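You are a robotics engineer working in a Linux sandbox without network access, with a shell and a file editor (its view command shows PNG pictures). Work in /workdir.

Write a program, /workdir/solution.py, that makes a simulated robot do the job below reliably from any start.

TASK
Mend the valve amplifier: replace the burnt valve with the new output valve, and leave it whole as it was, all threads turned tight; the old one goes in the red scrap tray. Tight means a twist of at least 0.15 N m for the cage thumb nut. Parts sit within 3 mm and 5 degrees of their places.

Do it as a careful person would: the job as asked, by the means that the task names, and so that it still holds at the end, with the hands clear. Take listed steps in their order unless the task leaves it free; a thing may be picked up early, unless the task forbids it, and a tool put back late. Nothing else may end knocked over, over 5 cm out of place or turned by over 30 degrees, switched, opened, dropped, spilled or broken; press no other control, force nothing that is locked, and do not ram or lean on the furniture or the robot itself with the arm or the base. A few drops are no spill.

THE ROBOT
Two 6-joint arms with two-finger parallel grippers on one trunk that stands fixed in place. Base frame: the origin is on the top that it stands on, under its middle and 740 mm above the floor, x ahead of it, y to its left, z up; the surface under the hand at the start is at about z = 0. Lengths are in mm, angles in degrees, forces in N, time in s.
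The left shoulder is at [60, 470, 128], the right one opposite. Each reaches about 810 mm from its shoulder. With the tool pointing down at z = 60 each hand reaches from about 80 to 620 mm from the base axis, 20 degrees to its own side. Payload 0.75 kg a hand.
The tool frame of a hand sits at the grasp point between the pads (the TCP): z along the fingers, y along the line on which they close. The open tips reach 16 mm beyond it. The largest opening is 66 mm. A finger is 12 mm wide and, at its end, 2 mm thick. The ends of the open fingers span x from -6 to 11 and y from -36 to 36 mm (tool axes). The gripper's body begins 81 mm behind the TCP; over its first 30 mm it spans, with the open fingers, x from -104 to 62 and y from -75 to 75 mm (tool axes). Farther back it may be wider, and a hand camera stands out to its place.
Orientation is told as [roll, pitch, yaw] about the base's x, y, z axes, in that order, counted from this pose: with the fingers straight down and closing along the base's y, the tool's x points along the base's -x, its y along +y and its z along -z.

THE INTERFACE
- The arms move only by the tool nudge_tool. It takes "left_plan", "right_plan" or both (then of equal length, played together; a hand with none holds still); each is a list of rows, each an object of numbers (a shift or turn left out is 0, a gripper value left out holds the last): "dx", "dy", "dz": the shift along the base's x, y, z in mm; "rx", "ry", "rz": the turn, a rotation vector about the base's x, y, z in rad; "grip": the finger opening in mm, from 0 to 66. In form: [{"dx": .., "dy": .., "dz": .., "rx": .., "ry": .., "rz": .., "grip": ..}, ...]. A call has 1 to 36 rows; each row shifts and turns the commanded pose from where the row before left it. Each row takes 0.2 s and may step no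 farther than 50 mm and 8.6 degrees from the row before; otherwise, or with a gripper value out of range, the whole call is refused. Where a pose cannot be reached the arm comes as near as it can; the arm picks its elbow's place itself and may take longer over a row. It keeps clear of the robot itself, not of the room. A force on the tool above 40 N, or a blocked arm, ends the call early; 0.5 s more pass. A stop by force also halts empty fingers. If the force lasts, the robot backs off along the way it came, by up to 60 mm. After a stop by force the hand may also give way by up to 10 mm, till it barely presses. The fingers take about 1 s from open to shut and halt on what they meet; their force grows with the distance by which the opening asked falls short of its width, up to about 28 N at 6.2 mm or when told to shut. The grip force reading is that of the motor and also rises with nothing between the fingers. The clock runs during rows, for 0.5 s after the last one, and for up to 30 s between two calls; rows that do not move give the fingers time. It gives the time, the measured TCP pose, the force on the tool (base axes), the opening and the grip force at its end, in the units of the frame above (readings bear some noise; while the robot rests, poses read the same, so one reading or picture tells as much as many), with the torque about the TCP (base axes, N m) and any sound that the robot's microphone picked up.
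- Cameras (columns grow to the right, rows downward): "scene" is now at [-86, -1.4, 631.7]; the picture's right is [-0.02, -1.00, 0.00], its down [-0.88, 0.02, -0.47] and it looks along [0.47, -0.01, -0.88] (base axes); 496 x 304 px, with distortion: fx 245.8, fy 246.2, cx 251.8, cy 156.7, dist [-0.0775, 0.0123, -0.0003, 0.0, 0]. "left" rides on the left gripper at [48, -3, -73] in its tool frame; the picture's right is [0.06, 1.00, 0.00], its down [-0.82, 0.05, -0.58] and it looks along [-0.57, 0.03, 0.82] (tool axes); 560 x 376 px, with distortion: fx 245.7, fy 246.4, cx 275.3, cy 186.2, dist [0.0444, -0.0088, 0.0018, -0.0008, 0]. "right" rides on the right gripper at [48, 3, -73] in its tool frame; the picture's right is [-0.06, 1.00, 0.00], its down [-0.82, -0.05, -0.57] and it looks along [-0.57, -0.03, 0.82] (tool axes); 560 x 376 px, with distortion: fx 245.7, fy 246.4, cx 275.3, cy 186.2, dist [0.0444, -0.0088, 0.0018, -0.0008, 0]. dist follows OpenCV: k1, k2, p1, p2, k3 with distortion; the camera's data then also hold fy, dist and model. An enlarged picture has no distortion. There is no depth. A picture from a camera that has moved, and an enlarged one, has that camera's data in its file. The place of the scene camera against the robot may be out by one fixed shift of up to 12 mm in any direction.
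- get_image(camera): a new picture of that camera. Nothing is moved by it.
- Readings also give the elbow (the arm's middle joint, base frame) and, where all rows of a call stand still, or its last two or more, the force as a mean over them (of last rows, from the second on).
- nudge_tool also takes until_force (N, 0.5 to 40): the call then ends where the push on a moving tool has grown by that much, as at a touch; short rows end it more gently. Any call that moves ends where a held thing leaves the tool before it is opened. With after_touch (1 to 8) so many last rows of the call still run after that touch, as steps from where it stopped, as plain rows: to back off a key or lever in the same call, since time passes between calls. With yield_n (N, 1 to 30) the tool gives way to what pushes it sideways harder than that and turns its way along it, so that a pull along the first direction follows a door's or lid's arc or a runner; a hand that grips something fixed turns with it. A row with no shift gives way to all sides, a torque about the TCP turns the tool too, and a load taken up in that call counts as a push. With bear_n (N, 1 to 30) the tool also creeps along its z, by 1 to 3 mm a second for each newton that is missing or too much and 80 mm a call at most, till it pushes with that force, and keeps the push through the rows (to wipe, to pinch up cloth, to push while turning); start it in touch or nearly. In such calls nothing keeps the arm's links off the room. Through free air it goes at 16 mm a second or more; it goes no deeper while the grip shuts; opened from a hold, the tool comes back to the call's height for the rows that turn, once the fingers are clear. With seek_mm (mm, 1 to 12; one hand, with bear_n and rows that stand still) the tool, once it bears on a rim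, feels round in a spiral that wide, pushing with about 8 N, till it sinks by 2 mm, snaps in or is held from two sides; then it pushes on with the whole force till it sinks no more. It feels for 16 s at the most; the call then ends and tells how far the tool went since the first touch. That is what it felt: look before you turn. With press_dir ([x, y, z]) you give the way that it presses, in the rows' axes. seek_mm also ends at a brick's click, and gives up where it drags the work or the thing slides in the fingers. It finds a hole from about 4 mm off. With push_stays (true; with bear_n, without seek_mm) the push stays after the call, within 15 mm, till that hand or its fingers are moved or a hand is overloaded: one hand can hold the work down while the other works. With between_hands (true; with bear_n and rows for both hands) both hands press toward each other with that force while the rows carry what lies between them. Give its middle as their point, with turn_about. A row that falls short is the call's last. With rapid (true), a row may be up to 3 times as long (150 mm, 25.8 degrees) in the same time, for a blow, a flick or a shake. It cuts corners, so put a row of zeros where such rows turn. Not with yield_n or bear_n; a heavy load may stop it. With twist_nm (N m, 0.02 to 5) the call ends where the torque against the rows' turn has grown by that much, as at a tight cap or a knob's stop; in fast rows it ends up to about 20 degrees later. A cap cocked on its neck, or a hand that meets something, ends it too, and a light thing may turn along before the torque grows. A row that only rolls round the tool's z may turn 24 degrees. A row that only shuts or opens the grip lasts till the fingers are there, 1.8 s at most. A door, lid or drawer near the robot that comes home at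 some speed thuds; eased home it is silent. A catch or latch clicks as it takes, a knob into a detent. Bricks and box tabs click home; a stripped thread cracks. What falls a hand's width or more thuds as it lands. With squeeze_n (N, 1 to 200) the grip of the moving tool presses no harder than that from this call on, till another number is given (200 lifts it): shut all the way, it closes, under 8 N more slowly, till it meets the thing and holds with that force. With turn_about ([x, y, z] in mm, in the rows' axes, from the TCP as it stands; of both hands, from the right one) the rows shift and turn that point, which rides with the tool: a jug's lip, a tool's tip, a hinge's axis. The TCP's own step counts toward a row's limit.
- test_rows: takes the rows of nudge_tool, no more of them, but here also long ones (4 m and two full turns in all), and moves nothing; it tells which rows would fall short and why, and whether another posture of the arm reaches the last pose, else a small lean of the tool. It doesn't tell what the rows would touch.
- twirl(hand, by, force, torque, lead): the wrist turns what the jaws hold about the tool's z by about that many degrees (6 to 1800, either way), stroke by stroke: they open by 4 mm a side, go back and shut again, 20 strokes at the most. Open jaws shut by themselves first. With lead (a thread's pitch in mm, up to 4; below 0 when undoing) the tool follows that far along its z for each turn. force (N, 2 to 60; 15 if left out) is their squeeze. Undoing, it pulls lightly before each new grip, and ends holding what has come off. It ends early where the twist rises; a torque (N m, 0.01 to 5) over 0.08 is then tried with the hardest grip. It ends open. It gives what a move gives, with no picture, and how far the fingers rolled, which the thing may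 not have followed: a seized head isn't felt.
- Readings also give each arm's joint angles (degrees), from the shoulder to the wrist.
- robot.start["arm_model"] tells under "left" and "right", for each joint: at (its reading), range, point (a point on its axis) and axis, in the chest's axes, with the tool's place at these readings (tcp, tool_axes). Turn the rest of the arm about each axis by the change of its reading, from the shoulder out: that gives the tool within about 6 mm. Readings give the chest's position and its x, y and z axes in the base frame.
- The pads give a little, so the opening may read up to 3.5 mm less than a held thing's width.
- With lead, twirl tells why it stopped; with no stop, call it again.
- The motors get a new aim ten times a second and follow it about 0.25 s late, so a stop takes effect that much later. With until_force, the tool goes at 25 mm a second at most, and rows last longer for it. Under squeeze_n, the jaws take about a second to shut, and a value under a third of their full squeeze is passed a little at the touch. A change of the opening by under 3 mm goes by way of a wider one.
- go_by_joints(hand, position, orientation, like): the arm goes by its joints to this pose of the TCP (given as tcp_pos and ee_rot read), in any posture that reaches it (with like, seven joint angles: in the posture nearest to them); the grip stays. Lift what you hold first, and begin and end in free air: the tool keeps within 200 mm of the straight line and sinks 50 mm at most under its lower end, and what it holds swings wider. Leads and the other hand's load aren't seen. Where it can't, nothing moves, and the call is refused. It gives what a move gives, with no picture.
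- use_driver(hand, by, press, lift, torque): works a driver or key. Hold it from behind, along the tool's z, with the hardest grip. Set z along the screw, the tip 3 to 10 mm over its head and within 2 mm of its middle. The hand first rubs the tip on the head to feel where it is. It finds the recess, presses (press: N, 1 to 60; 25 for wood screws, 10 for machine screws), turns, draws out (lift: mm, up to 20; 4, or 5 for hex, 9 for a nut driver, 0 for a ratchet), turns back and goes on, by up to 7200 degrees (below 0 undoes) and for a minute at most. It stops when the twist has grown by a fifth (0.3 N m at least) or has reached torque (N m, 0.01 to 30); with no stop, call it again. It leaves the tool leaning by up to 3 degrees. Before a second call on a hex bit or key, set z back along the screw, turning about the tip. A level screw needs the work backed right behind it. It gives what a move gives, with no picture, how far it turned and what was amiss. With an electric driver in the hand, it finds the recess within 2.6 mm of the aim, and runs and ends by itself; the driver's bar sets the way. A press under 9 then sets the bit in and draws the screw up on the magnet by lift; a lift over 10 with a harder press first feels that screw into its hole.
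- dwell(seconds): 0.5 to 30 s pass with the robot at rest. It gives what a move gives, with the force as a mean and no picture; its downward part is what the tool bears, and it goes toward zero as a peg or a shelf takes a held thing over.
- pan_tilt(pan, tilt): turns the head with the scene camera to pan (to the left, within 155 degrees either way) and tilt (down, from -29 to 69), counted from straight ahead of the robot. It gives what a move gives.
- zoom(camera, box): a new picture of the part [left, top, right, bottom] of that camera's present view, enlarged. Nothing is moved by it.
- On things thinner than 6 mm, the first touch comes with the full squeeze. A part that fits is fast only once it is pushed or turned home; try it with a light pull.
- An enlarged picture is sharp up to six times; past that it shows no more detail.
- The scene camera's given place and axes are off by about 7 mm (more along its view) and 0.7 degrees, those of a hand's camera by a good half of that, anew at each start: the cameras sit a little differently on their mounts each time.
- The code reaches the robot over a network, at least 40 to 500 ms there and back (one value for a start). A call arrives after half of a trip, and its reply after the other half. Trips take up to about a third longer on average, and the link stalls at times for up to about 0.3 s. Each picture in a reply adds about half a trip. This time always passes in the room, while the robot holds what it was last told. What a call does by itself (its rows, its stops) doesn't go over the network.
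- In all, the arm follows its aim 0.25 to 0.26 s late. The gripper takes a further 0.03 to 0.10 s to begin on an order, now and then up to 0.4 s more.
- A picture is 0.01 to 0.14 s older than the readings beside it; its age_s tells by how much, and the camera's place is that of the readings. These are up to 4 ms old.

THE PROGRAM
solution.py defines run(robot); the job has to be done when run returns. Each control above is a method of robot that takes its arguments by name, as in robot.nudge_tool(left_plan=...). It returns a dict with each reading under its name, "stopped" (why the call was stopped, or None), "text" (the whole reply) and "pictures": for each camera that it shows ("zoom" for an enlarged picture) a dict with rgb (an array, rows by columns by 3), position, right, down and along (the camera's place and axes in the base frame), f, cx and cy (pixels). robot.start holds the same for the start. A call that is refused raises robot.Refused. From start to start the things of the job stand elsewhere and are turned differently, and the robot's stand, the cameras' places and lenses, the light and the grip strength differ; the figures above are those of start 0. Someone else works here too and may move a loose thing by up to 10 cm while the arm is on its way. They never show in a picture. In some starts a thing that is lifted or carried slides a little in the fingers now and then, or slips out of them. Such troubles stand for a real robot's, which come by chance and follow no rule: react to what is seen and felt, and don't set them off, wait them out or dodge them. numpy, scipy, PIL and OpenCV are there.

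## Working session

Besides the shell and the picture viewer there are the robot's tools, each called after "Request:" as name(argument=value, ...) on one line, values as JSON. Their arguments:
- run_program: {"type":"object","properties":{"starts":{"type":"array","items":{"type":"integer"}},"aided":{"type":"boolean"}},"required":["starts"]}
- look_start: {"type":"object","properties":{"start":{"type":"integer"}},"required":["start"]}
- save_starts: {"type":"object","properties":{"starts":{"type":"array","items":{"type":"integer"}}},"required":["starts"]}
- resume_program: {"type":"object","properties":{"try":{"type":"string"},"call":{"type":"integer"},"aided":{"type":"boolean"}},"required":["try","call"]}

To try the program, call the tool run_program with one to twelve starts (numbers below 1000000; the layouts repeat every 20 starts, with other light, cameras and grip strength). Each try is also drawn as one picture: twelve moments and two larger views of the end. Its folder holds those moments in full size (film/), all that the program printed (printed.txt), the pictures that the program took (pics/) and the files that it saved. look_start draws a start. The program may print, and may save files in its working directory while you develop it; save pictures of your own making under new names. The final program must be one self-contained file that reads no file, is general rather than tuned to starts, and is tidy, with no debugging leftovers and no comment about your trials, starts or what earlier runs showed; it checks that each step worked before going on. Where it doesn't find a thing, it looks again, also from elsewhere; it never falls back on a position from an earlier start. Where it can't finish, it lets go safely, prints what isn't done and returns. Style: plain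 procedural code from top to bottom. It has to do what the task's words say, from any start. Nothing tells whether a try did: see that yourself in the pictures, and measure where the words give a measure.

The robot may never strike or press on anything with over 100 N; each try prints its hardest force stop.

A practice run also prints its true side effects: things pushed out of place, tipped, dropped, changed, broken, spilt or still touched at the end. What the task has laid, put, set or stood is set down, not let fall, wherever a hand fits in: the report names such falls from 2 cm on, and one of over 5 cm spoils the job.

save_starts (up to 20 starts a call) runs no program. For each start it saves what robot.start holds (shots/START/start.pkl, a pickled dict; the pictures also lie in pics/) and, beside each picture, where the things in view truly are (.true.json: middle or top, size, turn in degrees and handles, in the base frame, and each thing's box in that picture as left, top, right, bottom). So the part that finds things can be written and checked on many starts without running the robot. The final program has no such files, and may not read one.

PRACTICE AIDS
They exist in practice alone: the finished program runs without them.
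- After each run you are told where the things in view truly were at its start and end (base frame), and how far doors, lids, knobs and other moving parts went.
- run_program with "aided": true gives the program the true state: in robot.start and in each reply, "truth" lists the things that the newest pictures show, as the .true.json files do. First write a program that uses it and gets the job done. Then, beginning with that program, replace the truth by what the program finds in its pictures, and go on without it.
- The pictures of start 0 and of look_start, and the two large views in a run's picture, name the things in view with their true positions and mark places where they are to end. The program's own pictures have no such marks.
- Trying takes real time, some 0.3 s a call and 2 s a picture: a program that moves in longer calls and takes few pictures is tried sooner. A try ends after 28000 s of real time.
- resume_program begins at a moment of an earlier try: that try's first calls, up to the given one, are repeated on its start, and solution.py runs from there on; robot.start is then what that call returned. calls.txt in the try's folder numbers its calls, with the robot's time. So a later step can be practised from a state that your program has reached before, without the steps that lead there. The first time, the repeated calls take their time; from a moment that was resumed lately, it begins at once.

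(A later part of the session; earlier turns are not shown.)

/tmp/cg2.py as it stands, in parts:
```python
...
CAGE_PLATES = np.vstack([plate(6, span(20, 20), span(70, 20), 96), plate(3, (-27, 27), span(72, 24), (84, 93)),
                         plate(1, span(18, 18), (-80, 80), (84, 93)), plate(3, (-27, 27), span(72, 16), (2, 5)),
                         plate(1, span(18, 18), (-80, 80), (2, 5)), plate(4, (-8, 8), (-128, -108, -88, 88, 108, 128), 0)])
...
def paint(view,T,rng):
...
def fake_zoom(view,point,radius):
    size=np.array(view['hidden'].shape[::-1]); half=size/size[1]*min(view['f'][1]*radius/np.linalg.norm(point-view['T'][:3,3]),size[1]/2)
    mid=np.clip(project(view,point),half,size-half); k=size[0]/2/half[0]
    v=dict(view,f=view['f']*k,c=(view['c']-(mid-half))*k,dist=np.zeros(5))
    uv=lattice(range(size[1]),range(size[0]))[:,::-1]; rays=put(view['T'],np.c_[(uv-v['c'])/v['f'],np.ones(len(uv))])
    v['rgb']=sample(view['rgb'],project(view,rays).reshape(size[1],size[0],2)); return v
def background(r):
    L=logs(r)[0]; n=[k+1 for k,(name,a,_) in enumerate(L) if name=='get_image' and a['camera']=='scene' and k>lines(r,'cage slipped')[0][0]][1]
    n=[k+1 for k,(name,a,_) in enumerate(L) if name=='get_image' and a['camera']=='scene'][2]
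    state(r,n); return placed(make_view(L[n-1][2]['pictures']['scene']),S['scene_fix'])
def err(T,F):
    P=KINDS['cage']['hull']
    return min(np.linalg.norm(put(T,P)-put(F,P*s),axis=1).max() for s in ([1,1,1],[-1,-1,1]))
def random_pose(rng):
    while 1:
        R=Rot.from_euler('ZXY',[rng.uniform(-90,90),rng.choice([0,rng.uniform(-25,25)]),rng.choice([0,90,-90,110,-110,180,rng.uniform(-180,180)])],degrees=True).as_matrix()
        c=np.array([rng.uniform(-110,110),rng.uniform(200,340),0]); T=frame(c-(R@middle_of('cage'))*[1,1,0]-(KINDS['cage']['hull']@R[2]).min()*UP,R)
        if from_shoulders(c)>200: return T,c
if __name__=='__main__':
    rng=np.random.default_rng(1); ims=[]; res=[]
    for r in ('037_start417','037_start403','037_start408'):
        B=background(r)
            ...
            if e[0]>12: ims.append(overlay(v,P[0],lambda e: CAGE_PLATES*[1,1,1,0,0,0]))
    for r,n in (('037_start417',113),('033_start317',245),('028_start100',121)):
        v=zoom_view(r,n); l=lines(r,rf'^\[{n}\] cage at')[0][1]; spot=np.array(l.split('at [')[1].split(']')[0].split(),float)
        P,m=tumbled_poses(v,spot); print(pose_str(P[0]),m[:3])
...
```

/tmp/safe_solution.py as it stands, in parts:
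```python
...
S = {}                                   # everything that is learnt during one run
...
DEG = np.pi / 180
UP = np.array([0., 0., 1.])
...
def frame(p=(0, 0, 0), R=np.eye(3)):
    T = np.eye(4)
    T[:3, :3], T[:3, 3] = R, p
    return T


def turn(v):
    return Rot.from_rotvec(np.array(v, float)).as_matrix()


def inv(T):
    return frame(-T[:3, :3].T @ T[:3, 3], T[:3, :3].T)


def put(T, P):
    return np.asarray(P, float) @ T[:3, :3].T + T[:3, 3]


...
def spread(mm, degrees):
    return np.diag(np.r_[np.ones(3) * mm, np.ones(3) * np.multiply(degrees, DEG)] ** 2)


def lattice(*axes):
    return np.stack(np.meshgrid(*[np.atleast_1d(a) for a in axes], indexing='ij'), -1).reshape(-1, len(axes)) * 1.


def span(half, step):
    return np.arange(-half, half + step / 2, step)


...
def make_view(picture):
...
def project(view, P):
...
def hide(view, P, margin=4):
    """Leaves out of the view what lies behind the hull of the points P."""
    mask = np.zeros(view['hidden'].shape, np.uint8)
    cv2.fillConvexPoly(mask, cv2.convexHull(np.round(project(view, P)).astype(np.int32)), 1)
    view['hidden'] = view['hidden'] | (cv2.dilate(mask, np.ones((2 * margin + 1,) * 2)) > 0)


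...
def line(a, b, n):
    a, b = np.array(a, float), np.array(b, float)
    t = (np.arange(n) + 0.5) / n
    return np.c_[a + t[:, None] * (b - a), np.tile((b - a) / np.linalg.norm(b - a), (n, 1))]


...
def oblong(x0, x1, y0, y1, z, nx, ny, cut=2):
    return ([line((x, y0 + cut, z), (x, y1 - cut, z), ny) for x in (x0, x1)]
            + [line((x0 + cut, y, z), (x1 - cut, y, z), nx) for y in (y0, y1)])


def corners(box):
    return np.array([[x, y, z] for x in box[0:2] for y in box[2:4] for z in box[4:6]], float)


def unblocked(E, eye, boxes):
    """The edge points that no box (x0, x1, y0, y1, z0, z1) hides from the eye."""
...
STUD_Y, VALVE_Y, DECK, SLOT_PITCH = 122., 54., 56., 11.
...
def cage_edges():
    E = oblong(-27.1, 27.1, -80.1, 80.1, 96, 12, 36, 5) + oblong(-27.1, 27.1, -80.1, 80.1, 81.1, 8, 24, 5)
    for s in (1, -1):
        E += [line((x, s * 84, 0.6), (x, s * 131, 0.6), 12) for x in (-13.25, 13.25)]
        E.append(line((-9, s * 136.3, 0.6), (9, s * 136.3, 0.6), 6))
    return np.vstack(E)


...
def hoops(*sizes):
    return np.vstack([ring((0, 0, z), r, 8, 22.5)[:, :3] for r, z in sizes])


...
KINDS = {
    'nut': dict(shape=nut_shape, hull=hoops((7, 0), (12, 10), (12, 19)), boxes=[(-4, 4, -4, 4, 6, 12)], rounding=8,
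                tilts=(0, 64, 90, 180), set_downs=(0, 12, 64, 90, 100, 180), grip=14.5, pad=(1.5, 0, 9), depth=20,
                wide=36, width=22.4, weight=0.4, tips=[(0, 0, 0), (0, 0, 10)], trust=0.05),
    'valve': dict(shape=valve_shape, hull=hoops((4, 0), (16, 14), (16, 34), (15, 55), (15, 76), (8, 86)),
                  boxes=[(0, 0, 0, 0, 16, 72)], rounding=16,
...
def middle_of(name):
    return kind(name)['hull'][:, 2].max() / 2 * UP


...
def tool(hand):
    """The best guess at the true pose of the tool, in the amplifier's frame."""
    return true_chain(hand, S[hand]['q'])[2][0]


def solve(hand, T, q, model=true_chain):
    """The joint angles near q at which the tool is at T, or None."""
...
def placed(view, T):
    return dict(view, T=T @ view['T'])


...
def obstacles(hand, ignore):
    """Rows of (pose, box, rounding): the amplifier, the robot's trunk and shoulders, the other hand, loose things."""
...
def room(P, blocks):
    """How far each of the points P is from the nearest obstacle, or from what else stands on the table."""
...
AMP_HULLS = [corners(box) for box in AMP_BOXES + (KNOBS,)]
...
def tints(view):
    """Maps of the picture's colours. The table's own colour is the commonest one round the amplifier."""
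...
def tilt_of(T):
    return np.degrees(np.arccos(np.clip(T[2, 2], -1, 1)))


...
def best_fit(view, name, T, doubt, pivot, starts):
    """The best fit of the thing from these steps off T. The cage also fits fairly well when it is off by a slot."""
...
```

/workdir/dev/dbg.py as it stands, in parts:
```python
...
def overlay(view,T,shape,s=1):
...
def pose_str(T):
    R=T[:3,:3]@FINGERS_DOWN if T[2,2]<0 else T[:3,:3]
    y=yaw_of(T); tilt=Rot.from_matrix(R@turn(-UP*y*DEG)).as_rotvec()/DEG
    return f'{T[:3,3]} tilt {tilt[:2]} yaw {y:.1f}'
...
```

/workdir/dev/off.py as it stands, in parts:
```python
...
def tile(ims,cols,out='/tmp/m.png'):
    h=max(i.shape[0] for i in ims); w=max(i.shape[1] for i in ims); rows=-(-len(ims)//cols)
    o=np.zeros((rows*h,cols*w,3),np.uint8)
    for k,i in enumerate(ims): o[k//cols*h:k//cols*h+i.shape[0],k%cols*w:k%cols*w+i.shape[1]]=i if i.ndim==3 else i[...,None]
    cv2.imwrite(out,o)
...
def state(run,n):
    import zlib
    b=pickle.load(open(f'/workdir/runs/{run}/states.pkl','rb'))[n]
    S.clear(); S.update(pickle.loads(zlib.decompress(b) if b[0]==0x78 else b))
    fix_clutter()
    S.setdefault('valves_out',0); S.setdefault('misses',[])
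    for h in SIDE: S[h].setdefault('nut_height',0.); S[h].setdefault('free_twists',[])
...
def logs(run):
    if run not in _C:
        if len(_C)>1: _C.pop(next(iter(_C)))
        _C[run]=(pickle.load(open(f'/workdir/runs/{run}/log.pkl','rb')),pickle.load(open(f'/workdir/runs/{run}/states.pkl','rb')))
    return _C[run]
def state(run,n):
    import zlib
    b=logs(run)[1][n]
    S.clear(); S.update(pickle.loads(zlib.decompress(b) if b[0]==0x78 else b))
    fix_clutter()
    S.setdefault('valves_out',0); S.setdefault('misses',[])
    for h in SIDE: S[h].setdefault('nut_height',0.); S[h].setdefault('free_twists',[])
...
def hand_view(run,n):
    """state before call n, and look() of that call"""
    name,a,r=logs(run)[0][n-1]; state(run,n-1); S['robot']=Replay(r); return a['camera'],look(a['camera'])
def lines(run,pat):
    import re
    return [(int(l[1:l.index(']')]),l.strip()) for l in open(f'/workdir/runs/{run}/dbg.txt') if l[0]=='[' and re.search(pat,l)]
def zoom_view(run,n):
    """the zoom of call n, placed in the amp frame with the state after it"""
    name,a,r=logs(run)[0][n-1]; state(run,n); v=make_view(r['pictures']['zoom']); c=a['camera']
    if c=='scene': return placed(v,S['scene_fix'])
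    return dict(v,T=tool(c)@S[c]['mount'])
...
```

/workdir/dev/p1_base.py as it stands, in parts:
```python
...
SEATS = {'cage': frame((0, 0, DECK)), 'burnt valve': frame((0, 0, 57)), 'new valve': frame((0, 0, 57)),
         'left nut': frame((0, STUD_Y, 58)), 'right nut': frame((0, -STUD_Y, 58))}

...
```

View /tmp/m.png

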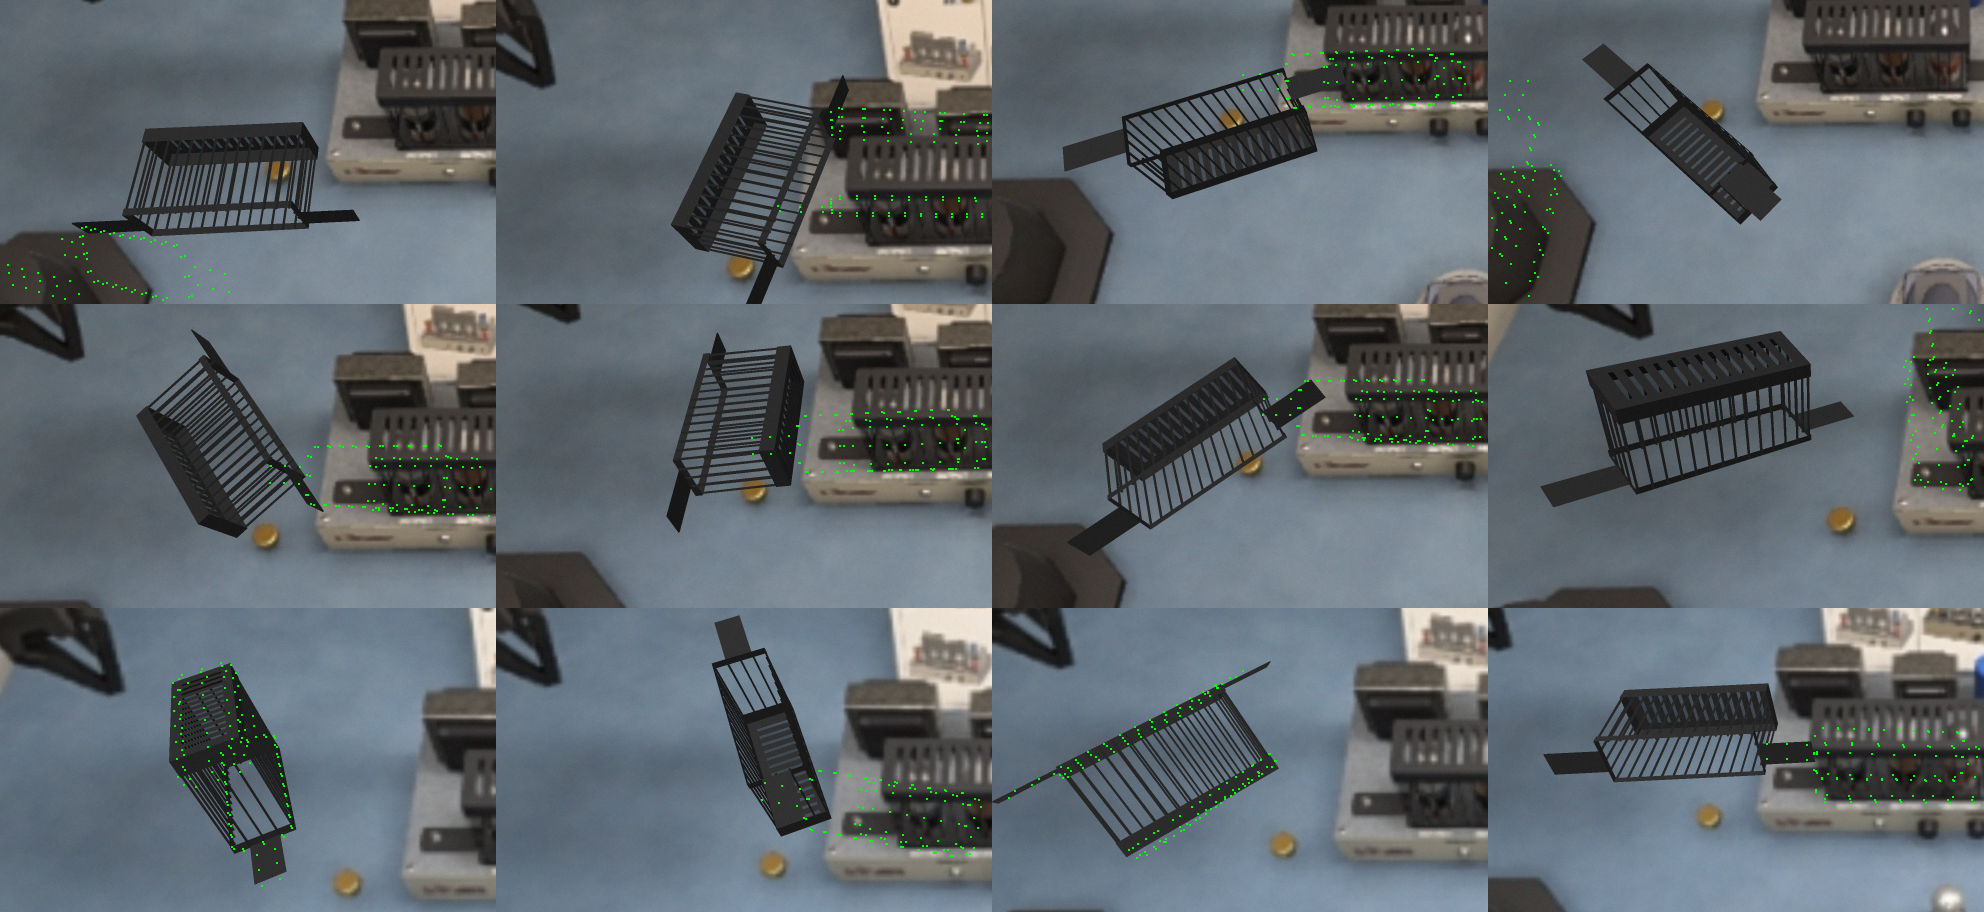

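```bash
cd /workdir; cat > /tmp/cg4.py <<'E'
src=open('/tmp/cg2.py').read(); exec(src[:src.index("if __name__")])
CAGE_SOLIDS = np.array([corners(box) for s in (1, -1) for box in (
    (-27, 27, 0, 80 * s, 81, 96), (26 * s, 27 * s, -80, 80, 0, 7), (-27, 27, 79 * s, 80 * s, 0, 7), (-13, 13, 80 * s, 136 * s, 0, 1))])
def lying(spot,R): return frame(spot - (R @ middle_of('cage')) * [1, 1, 0] - (KINDS['cage']['hull'] @ R[2]).min() * UP, R)
def background(r):
    L=logs(r)[0]; n=[k+1 for k,(name,a,_) in enumerate(L) if name=='get_image' and a['camera']=='scene' and k>lines(r,'STEP laying')[0][0]][0]
    state(r,n); v=placed(make_view(L[n-1][2]['pictures']['scene']),S['scene_fix']); w=dict(v); hide(w,put(S['at']['cage'],KINDS['cage']['hull']),5)
    v['rgb']=cv2.inpaint(v['rgb'],w['hidden'].astype(np.uint8),3,cv2.INPAINT_TELEA); return v
def tumbled_poses(view, spot, K=3):
    def small(image):
        return cv2.GaussianBlur(cv2.resize(image, None, fx=1 / K, fy=1 / K, interpolation=cv2.INTER_AREA), (0, 0), SIG)
    def match(spot, R):
        T = lying(spot, R)
        uv, middle = project(view, put(T, CAGE_SOLIDS)), put(T, middle_of('cage'))
        corner, model = uv.min((0, 1)) - 20, np.zeros(np.ptp(uv, axis=(0, 1))[::-1].astype(int) + 40, np.float32)
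        for part in (uv - corner).round().astype(np.int32):
            cv2.fillConvexPoly(model, cv2.convexHull(part), 1)
        model = small(model)
        model -= cv2.GaussianBlur(model, (0, 0), WIDE)
        merit = cv2.matchTemplate(dark, model / np.linalg.norm(model), cv2.TM_CCORR)
        at = np.array(cv2.minMaxLoc(merit)[3])
        J = (project(view, middle + np.eye(3)[:2]) - project(view, middle)).T
        shift = np.linalg.solve(J, K * (at - 30) - corner)
        return merit.max() * (np.linalg.norm(shift) < 130), spot + np.r_[shift, 0], R
    view=dict(view)
    for P in AMP_HULLS[1:]: hide(view,P,2)
    for y in (-470,470): hide(view,put(inv(S['amp']),hoops((125,0),(90,60))+(60,y,0)),2)
    dark = np.pad(small((tints(view)['cage'] & ~view['hidden']).astype(np.float32)), 30)
    found = [match(spot, R) for R in Rot.from_euler('ZXY', lattice(range(-90, 90, 12), span(36, 12), range(-180, 180, 15)), degrees=True).as_matrix()]
    for n, step in ((30, 6), (10, 3), (5, 2)):
        found = [max((match(p, turn(v * DEG) @ R) for v in lattice(*[span(step, step)] * 3)), key=lambda f: f[0]) for _, p, R in sorted(found, key=lambda f: -f[0])[:n]]
    found.sort(key=lambda f: -f[0])
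    return [lying(p, R) for _, p, R in found], np.array([m for m, _, _ in found])
SIG,WIDE=float(sys.argv[1]) if len(sys.argv)>1 else 1,float(sys.argv[2]) if len(sys.argv)>2 else 3.5
if __name__=='__main__':
    rng=np.random.default_rng(1); ims=[]; res=[]
    for r in ('037_start400','037_start409','037_start418'):
        B=background(r)
        for k in range(8):
            while 1:
                T,c=random_pose(rng); spot=c+np.r_[rng.uniform(-50,50,2),0]
                if room(put(T,KINDS['cage']['hull']),obstacles('right',['cage','left nut'])).min()>0: break
            v=paint(fake_zoom(B,spot+24*UP,177),T,rng)
            t=time.time(); P,m=tumbled_poses(v,spot); e=[err(T,F) for F in P]; t=time.time()-t
            f=best_fit(v,'cage',P[0],spread(12,6),put(P[0],middle_of('cage')),[np.zeros(6)])
            print(round(tilt_of(T)),'t %.1f'%t,'err',np.round(e[:6]),m[:3],'fit %.2f %d err %.0f'%(f['score'],f['count'],err(T,f['T'])))
            if e[0]>15: ims.append(overlay(v,P[0],lambda e: CAGE_PLATES*[1,1,1,0,0,0]))
    for r,n in (('037_start417',113),('033_start317',245),('028_start100',121)):
        v=zoom_view(r,n); l=lines(r,rf'^\[{n}\] cage at')[0][1]; spot=np.array(l.split('at [')[1].split(']')[0].split(),float)
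        P,m=tumbled_poses(v,spot); f=best_fit(v,'cage',P[0],spread(12,6),put(P[0],middle_of('cage')),[np.zeros(6)]); print(pose_str(P[0]),m[:3],f['score'],f['x'][:3],f['x'][3:]/DEG)
    if ims: tile(ims[:12],4)
E
rm -f /tmp/m.png; python3 /tmp/cg4.py
```

```text
2 t 1.8 err [3. 3. 8. 8. 4.] [13.31 13.31 13.3 ] fit 0.86 322 err 1
90 t 2.0 err [ 6.  6.  6. 11. 32.] [9.96 9.95 9.9 ] fit 0.84 220 err 17
90 t 1.7 err [ 9.  8. 10.  8. 13.] [11.73 11.69 11.53] fit 0.88 218 err 1
110 t 1.8 err [ 2.  6.  8.  4. 20.] [11.65 11.57 11.54] fit 0.86 218 err 2
15 t 2.0 err [13.  6. 11.  8. 11.] [10.41 10.33 10.19] fit 0.88 329 err 0
110 t 1.8 err [ 6.  4.  4. 11.  9.] [12.93 12.86 12.84] fit 0.86 210 err 0
132 t 1.7 err [ 5.  8.  7. 10. 13.] [12.93 12.88 12.83] fit 0.87 218 err 1
180 t 1.8 err [  6.   2.   2.   7. 178.] [12.71 12.59 12.59] fit 0.84 193 err 1
167 t 1.7 err [ 8.  3.  6. 42. 48.] [8.51 8.5  8.49] fit 0.92 218 err 1
79 t 1.7 err [ 8.  5.  8. 10. 10.] [12.94 12.88 12.76] fit 0.83 348 err 1
110 t 1.8 err [ 5.  6. 18. 38. 28.] [10.22 10.19 10.14] fit 0.72 350 err 20
0 t 2.2 err [4. 4. 2. 2. 2.] [13.39 13.36 13.32] fit 0.85 324 err 0
180 t 2.6 err [297.   7.  20. 166. 261.] [6.33 6.   5.93] fit 0.09 151 err 297
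0 t 2.1 err [148. 183. 150. 160. 115.] [4.96 4.92 4.92] fit 0.30 210 err 147
180 t 2.1 err [ 9.  7.  9. 11. 36.] [10.69 10.68 10.66] fit 0.72 218 err 1
109 t 2.0 err [10.  3.  8.  3.  4.] [13.   12.95 12.9 ] fit 0.72 335 err 16
90 t 2.4 err [  8.   8.   6.   9. 204.] [10.2  10.18 10.14] fit 0.87 218 err 1
110 t 2.2 err [16. 17. 11. 29. 21.] [10.25 10.17  9.92] fit 0.85 218 err 0
90 t 2.0 err [30. 22. 39. 46. 83.] [10.13 10.08  9.93] fit 0.64 347 err 38
110 t 2.2 err [19. 22.  5.  5. 18.] [10.59 10.53 10.22] fit 0.33 218 err 16
110 t 1.9 err [13. 17.  6. 15. 11.] [12.35 12.31 12.25] fit 0.80 218 err 1
110 t 2.0 err [  3.  36.  41. 147.  93.] [6.79 6.7  6.49] fit 0.89 337 err 6
90 t 2.6 err [12.  4. 10. 18. 16.] [15.24 15.15 15.12] fit 0.87 346 err 1
0 t 2.0 err [214. 179. 183. 180. 227.] [7.6  7.58 7.49] fit 0.23 299 err 213
[ 20.79 233.09  35.2 ] tilt [-15.   0.] yaw -0.0 [16.35 16.35 16.24] 0.8718434289923467 [ 2.65  1.4  -2.13] [ 0.73 -0.06 -0.2 ]
[ 24.51 291.31  36.24] tilt [  2.68 -87.54] yaw 5.3 [16.53 16.51 16.48] 0.7631357843121136 [ 1.67  1.01 -1.55] [-0.08 -2.41 -0.38]
[ 62.7  323.8    3.06] tilt [-0.9  -4.01] yaw -0.9 [15.46 15.27 15.27] 0.6648453604328032 [ 2.19  1.23 -1.97] [-0.68  4.   -0.36]
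```

View /tmp/m.png

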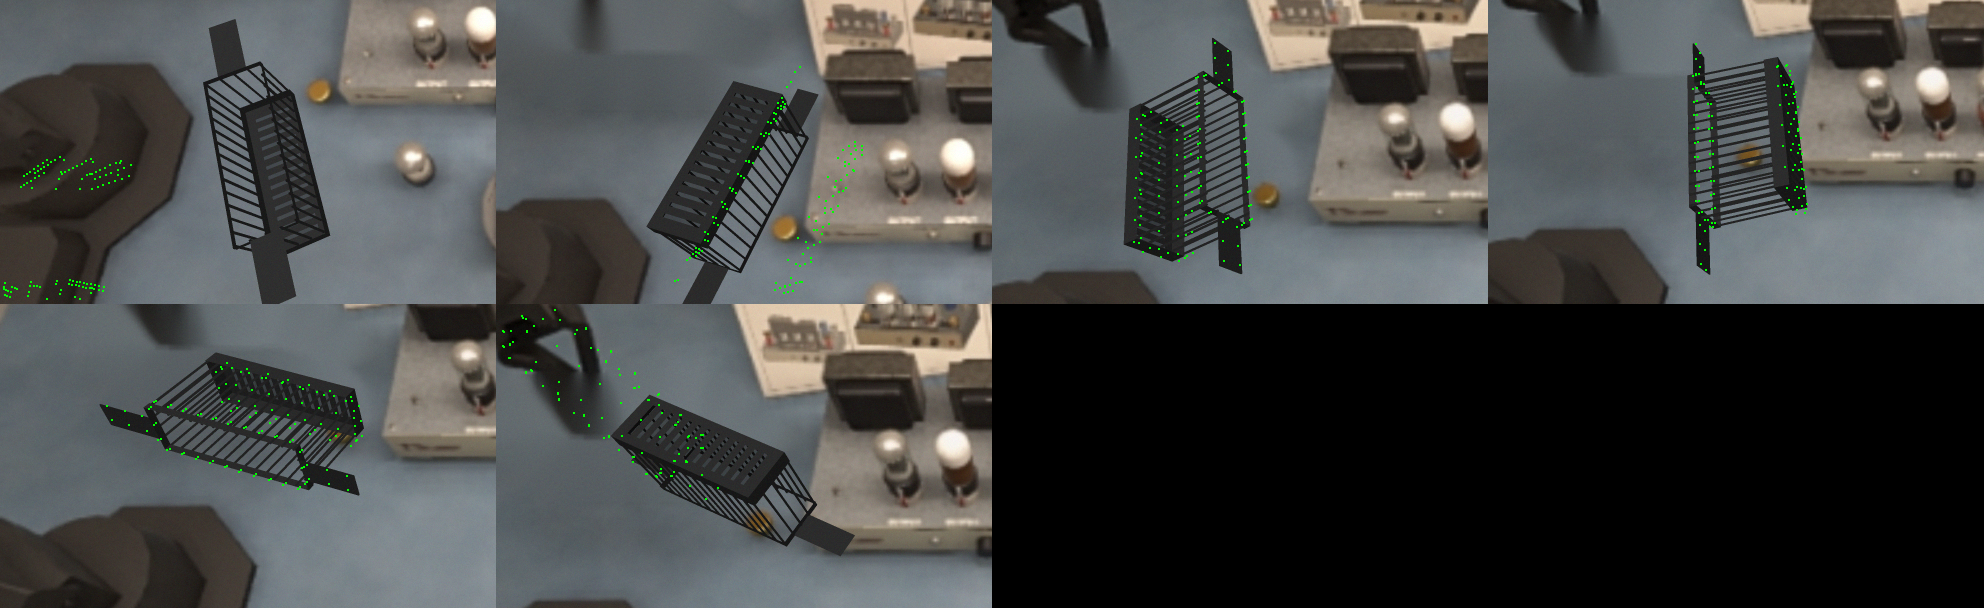

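```bash
cd /workdir; cat > /tmp/cg5.py <<'E'
sys_argv=None
src=open('/tmp/cg4.py').read(); exec(src[:src.index("if __name__")])
old=cage_shape
def mk(rim,block,posts):
    def shape(eye):
        E = [line((-15, y + side, 96), (15, y + side, 96), 6 if side * (eye[1] - y) > 0 else 2) for y in span(66, SLOT_PITCH) for side in (-2, 2)]
        E += [line((-22, y, 96), (22, y, 96), 14) for y in (-80.1, 80.1)] + oblong(-27.1, 27.1, -80.1, 80.1, 0, 8, 24, 5)
        if rim: E += oblong(-27.1, 27.1, -80.1, 80.1, rim, 6, 16, 5)
        if posts: E += [line((x, y, 82), (x, y, 95), 5) for x in (-26.5, 26.5) for y in (-79.5, 79.5)]
        return unblocked(np.vstack(E + [cage_edges()]), eye, [(-27, 27, -80, 80, block, 96)])
    return shape
cases=[]
for r,n in (('037_start417',113),('033_start317',245),('028_start100',121)):
    v=zoom_view(r,n); l=lines(r,rf'^\[{n}\] cage at')[0][1]; spot=np.array(l.split('at [')[1].split(']')[0].split(),float)
    P,m=tumbled_poses(v,spot); cases.append((v,P[0]))
for r in ('037_start400','037_start401','037_start409'):
    n=[n for n,l in lines(r,'cage at') if float(l.split('score')[1].split()[0])>.7][0]; v=zoom_view(r,n); state(r,n+1); cases.append((v,S['at']['cage']))
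for r in ('037_start400','037_start401','037_start409'):
    for n,l in lines(r,'sight cage')[0::3][:2]:
        h,v=hand_view(r,n); T=S['at']['cage']; state(r,n); cases.append((placed(v,tool(h)),S['at']['cage']))
ims=[]
for args in ((0,0,0),(0,81,0),(7,81,0),(8,81,0),(6,81,0),(7,81,1),(7,0,1)):
    KINDS['cage']['shape']=mk(*args); out=[]
    for v,T in cases:
        f=best_fit(v,'cage',T,spread(12,6),put(T,middle_of('cage')),[np.zeros(6)]); out.append(f"{f['score']:.2f}/{f['count']}/{tilt_of(f['T']):.1f}")
        if args==(7,81,1): ims.append(overlay(v,f['T'],KINDS['cage']['shape']))
    print(args,' '.join(out))
tile(ims,4)
E
rm -f /tmp/m.png; python3 /tmp/cg5.py
```

```text
Traceback (most recent call last):
  File "/tmp/cg5.py", line 2, in <module>
    src=open('/tmp/cg4.py').read(); exec(src[:src.index("if __name__")])
                                    ~~~~^^^^^^^^^^^^^^^^^^^^^^^^^^^^^^^^
  File "<string>", line 1
    src=open('/tmp/cg2.py').read(); exec(src[:src.index("
                                                        ^
SyntaxError: unterminated string literal (detected at line 1)
```

View /tmp/m.png

```text
The path /tmp/m.png does not exist. Please provide a valid path.
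```

```bash
cd /workdir; sed -i 's/src.index("if __name__")/src.rindex("if __name__")/' /tmp/cg5.py; rm -f /tmp/m.png; python3 /tmp/cg5.py
```

```text
(0, 0, 0) 0.87/336/14.3 0.76/342/89.9 0.66/338/1.6 0.90/343/0.2 0.90/343/0.1 0.87/338/0.4 0.82/169/1.0 0.77/169/0.7 0.85/169/0.9 0.32/187/5.2 0.74/173/0.3
(0, 81, 0) 0.82/384/14.3 0.75/384/90.0 0.64/384/1.6 0.88/360/0.2 0.85/384/0.1 0.82/384/0.4 0.82/169/1.0 0.77/169/0.7 0.85/169/0.9 0.32/187/5.2 0.74/173/0.3
(7, 81, 0) 0.79/428/14.3 0.72/428/90.0 0.64/416/1.5 0.87/388/0.2 0.85/412/0.1 0.81/416/0.4 0.82/169/1.0 0.77/169/0.7 0.85/169/0.9 0.32/187/5.2 0.74/173/0.3
(8, 81, 0) 0.80/428/14.3 0.73/428/90.0 0.64/416/1.5 0.86/388/0.2 0.85/412/0.1 0.81/416/0.4 0.82/169/1.0 0.77/169/0.7 0.85/169/0.9 0.32/187/5.2 0.74/173/0.3
(6, 81, 0) 0.77/428/14.3 0.70/428/90.0 0.62/428/1.5 0.87/388/0.2 0.84/412/0.1 0.78/428/0.5 0.82/169/1.0 0.77/169/0.7 0.85/169/0.9 0.32/187/5.2 0.74/173/0.3
(7, 81, 1) 0.78/443/14.2 0.73/443/90.1 0.63/431/1.4 0.86/403/0.2 0.84/428/0.1 0.80/431/0.5 0.80/172/1.0 0.76/171/0.7 0.84/172/0.9 0.32/192/5.3 0.73/176/0.3
(7, 0, 1) 0.84/373/14.2 0.75/379/90.0 0.65/375/1.5 0.88/375/0.2 0.89/376/0.1 0.85/375/0.5 0.80/172/1.0 0.76/171/0.7 0.84/172/0.9 0.32/192/5.3 0.73/176/0.3
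```

View /tmp/m.png

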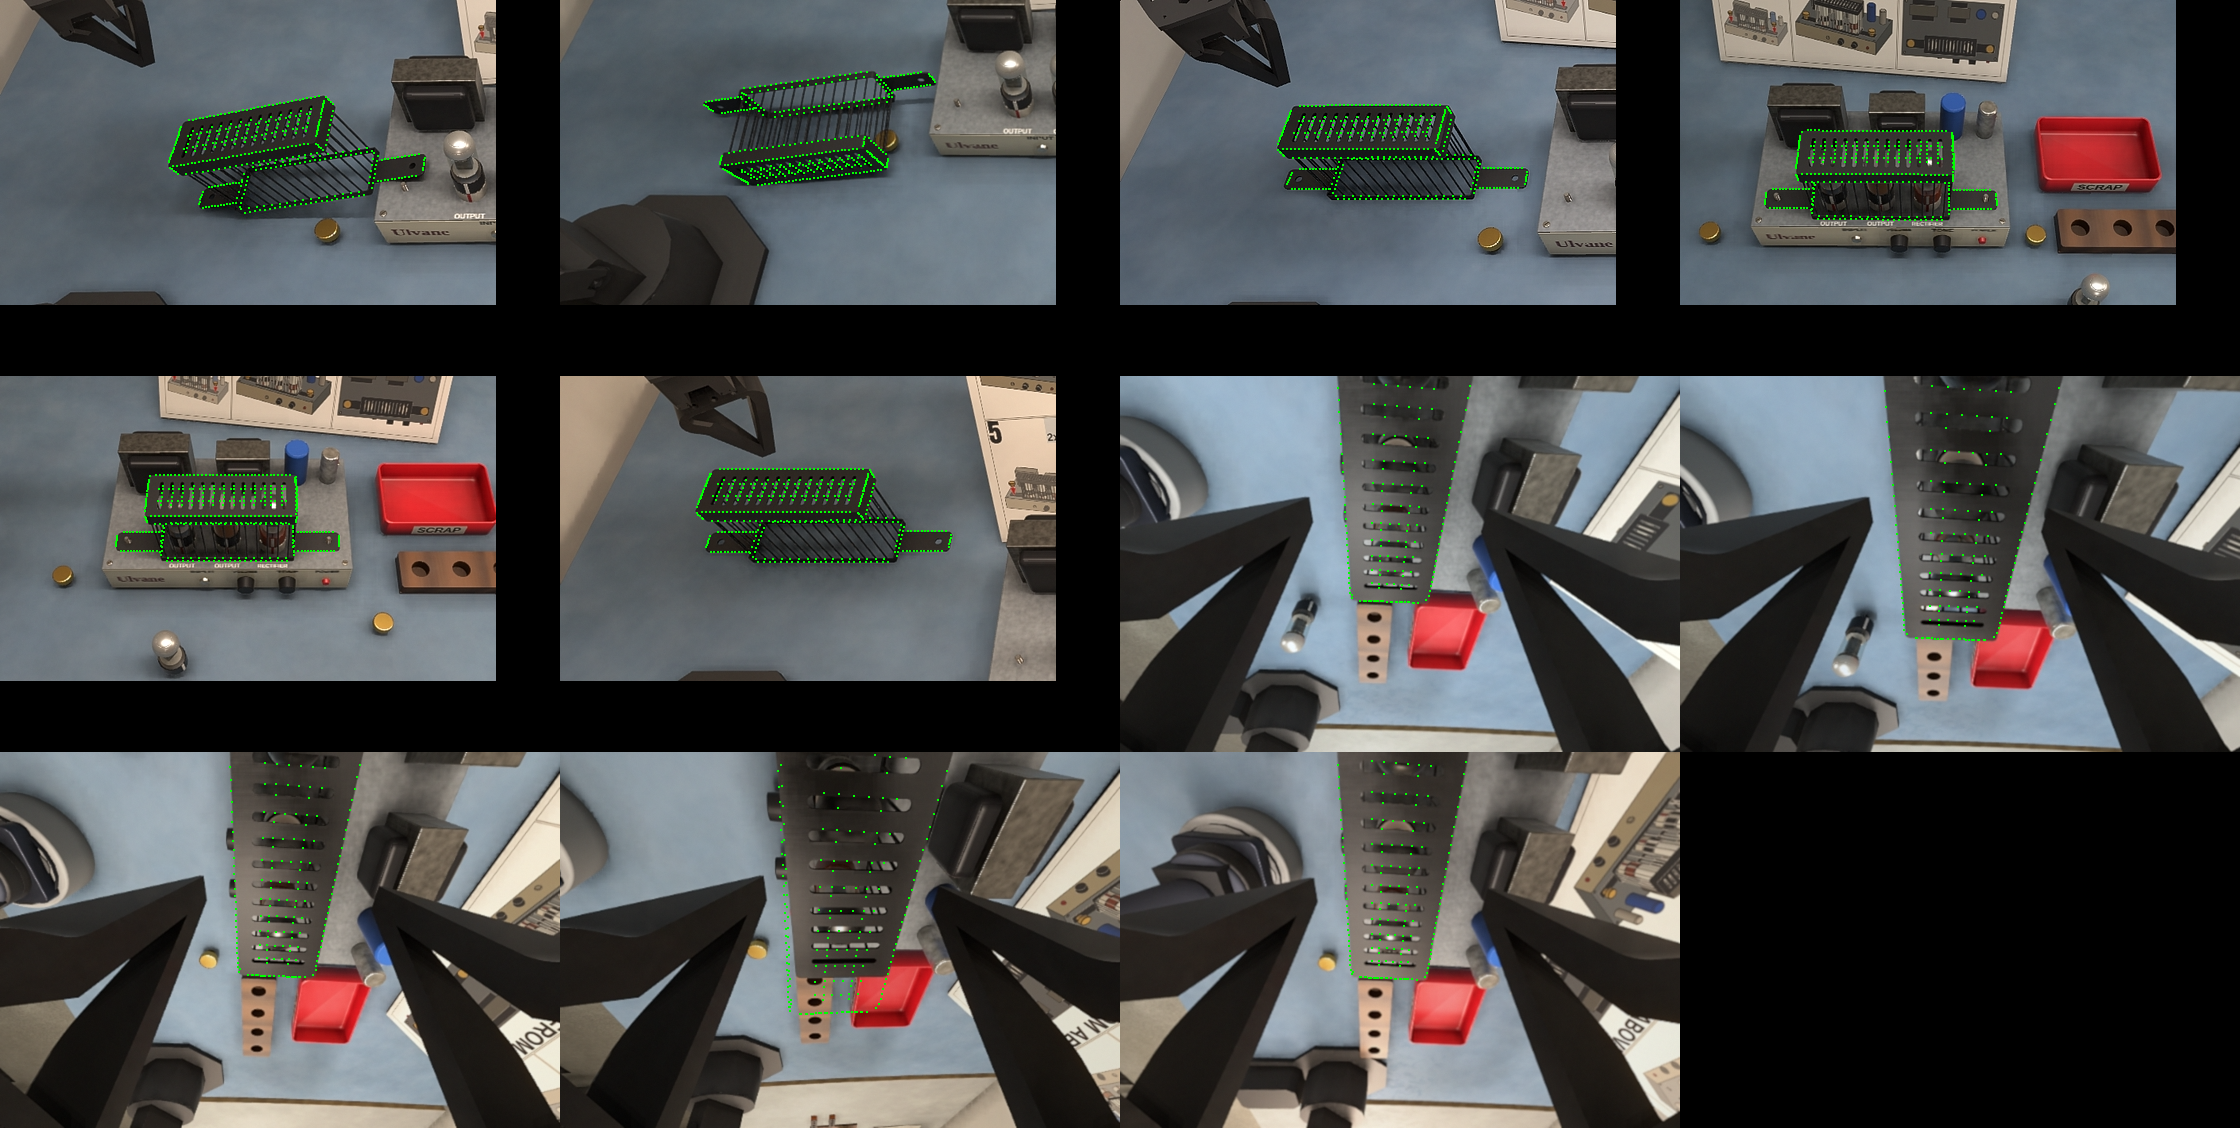

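```bash
cd /workdir; cat > /tmp/cg6.py <<'E'
src=open('/tmp/cg5.py').read(); exec(src[:src.rindex("cases=[]")])
rng=np.random.default_rng(2); res=[]
def paint2(v,T,rng,_p=paint):
    w=_p(v,T,rng); return w
for r in ('037_start400','037_start402'):
    B=background(r)
    for k in range(14):
        while 1:
            T,c=random_pose(rng); spot=c+np.r_[rng.uniform(-50,50,2),0]
            if room(put(T,KINDS['cage']['hull']),obstacles('right',['cage','left nut'])).min()>0: break
        v=paint(fake_zoom(B,spot+24*UP,177),T,rng)
        P,m=tumbled_poses(v,spot); out=[]
        for args in ((0,0,0),(8,81,0),(8,81,1)):
            KINDS['cage']['shape']=mk(*args)
            mid=put(P[0],middle_of('cage'))
            f=max((best_fit(v,'cage',Q,spread(8,5),put(Q,middle_of('cage')),[np.zeros(6)]) for Q in P),key=lambda f:f['score'])
            out.append('%.2f/%3.0f'%(f['score'],err(T,f['T'])))
        print(round(tilt_of(T)),'%.1f %.0f'%(m[0],err(T,P[0])),*out)
E
python3 /tmp/cg6.py
```

```text
180 12.6 5 0.86/  0 0.79/  0 0.78/  0
169 15.2 3 0.92/  1 0.86/  1 0.85/  1
110 13.6 4 0.90/  1 0.87/  1 0.85/  1
90 12.6 8 0.89/  2 0.83/  2 0.83/  3
90 13.6 7 0.61/  2 0.62/  4 0.62/  2
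110 16.0 9 0.79/  1 0.77/  1 0.75/  1
110 9.8 3 0.81/  5 0.82/  9 0.82/  6
163 8.7 2 0.91/  1 0.88/  1 0.85/  1
0 11.5 11 0.85/  0 0.84/  1 0.82/  1
180 12.9 4 0.89/  0 0.82/  0 0.80/  0
180 12.9 3 0.82/  1 0.76/  1 0.73/  1
180 12.2 7 0.86/  0 0.80/  0 0.77/  0
175 13.4 5 0.93/  0 0.84/  2 0.82/  2
110 13.8 7 0.87/  1 0.83/  2 0.83/  2
90 15.3 2 0.88/  1 0.84/  1 0.82/  2
90 12.7 6 0.86/  1 0.82/  1 0.82/  2
11 14.9 4 0.85/  1 0.82/  0 0.80/  0
0 13.9 8 0.92/  1 0.86/  1 0.84/  1
110 14.5 3 0.80/  1 0.79/  1 0.79/  0
90 15.7 13 0.72/  0 0.72/  1 0.72/  3
25 15.8 3 0.87/  0 0.82/  1 0.81/  1
109 18.1 2 0.85/  0 0.82/  1 0.80/  0
90 13.5 11 0.56/  2 0.58/  3 0.59/  3
110 9.8 6 0.82/  1 0.78/  2 0.78/  1
109 12.1 3 0.89/  6 0.79/  6 0.80/  5
59 15.5 4 0.79/  1 0.78/  0 0.78/  1
178 8.9 245 0.53/  6 0.47/  7 0.49/  7
90 13.2 5 0.73/  0 0.72/  1 0.72/  1
```

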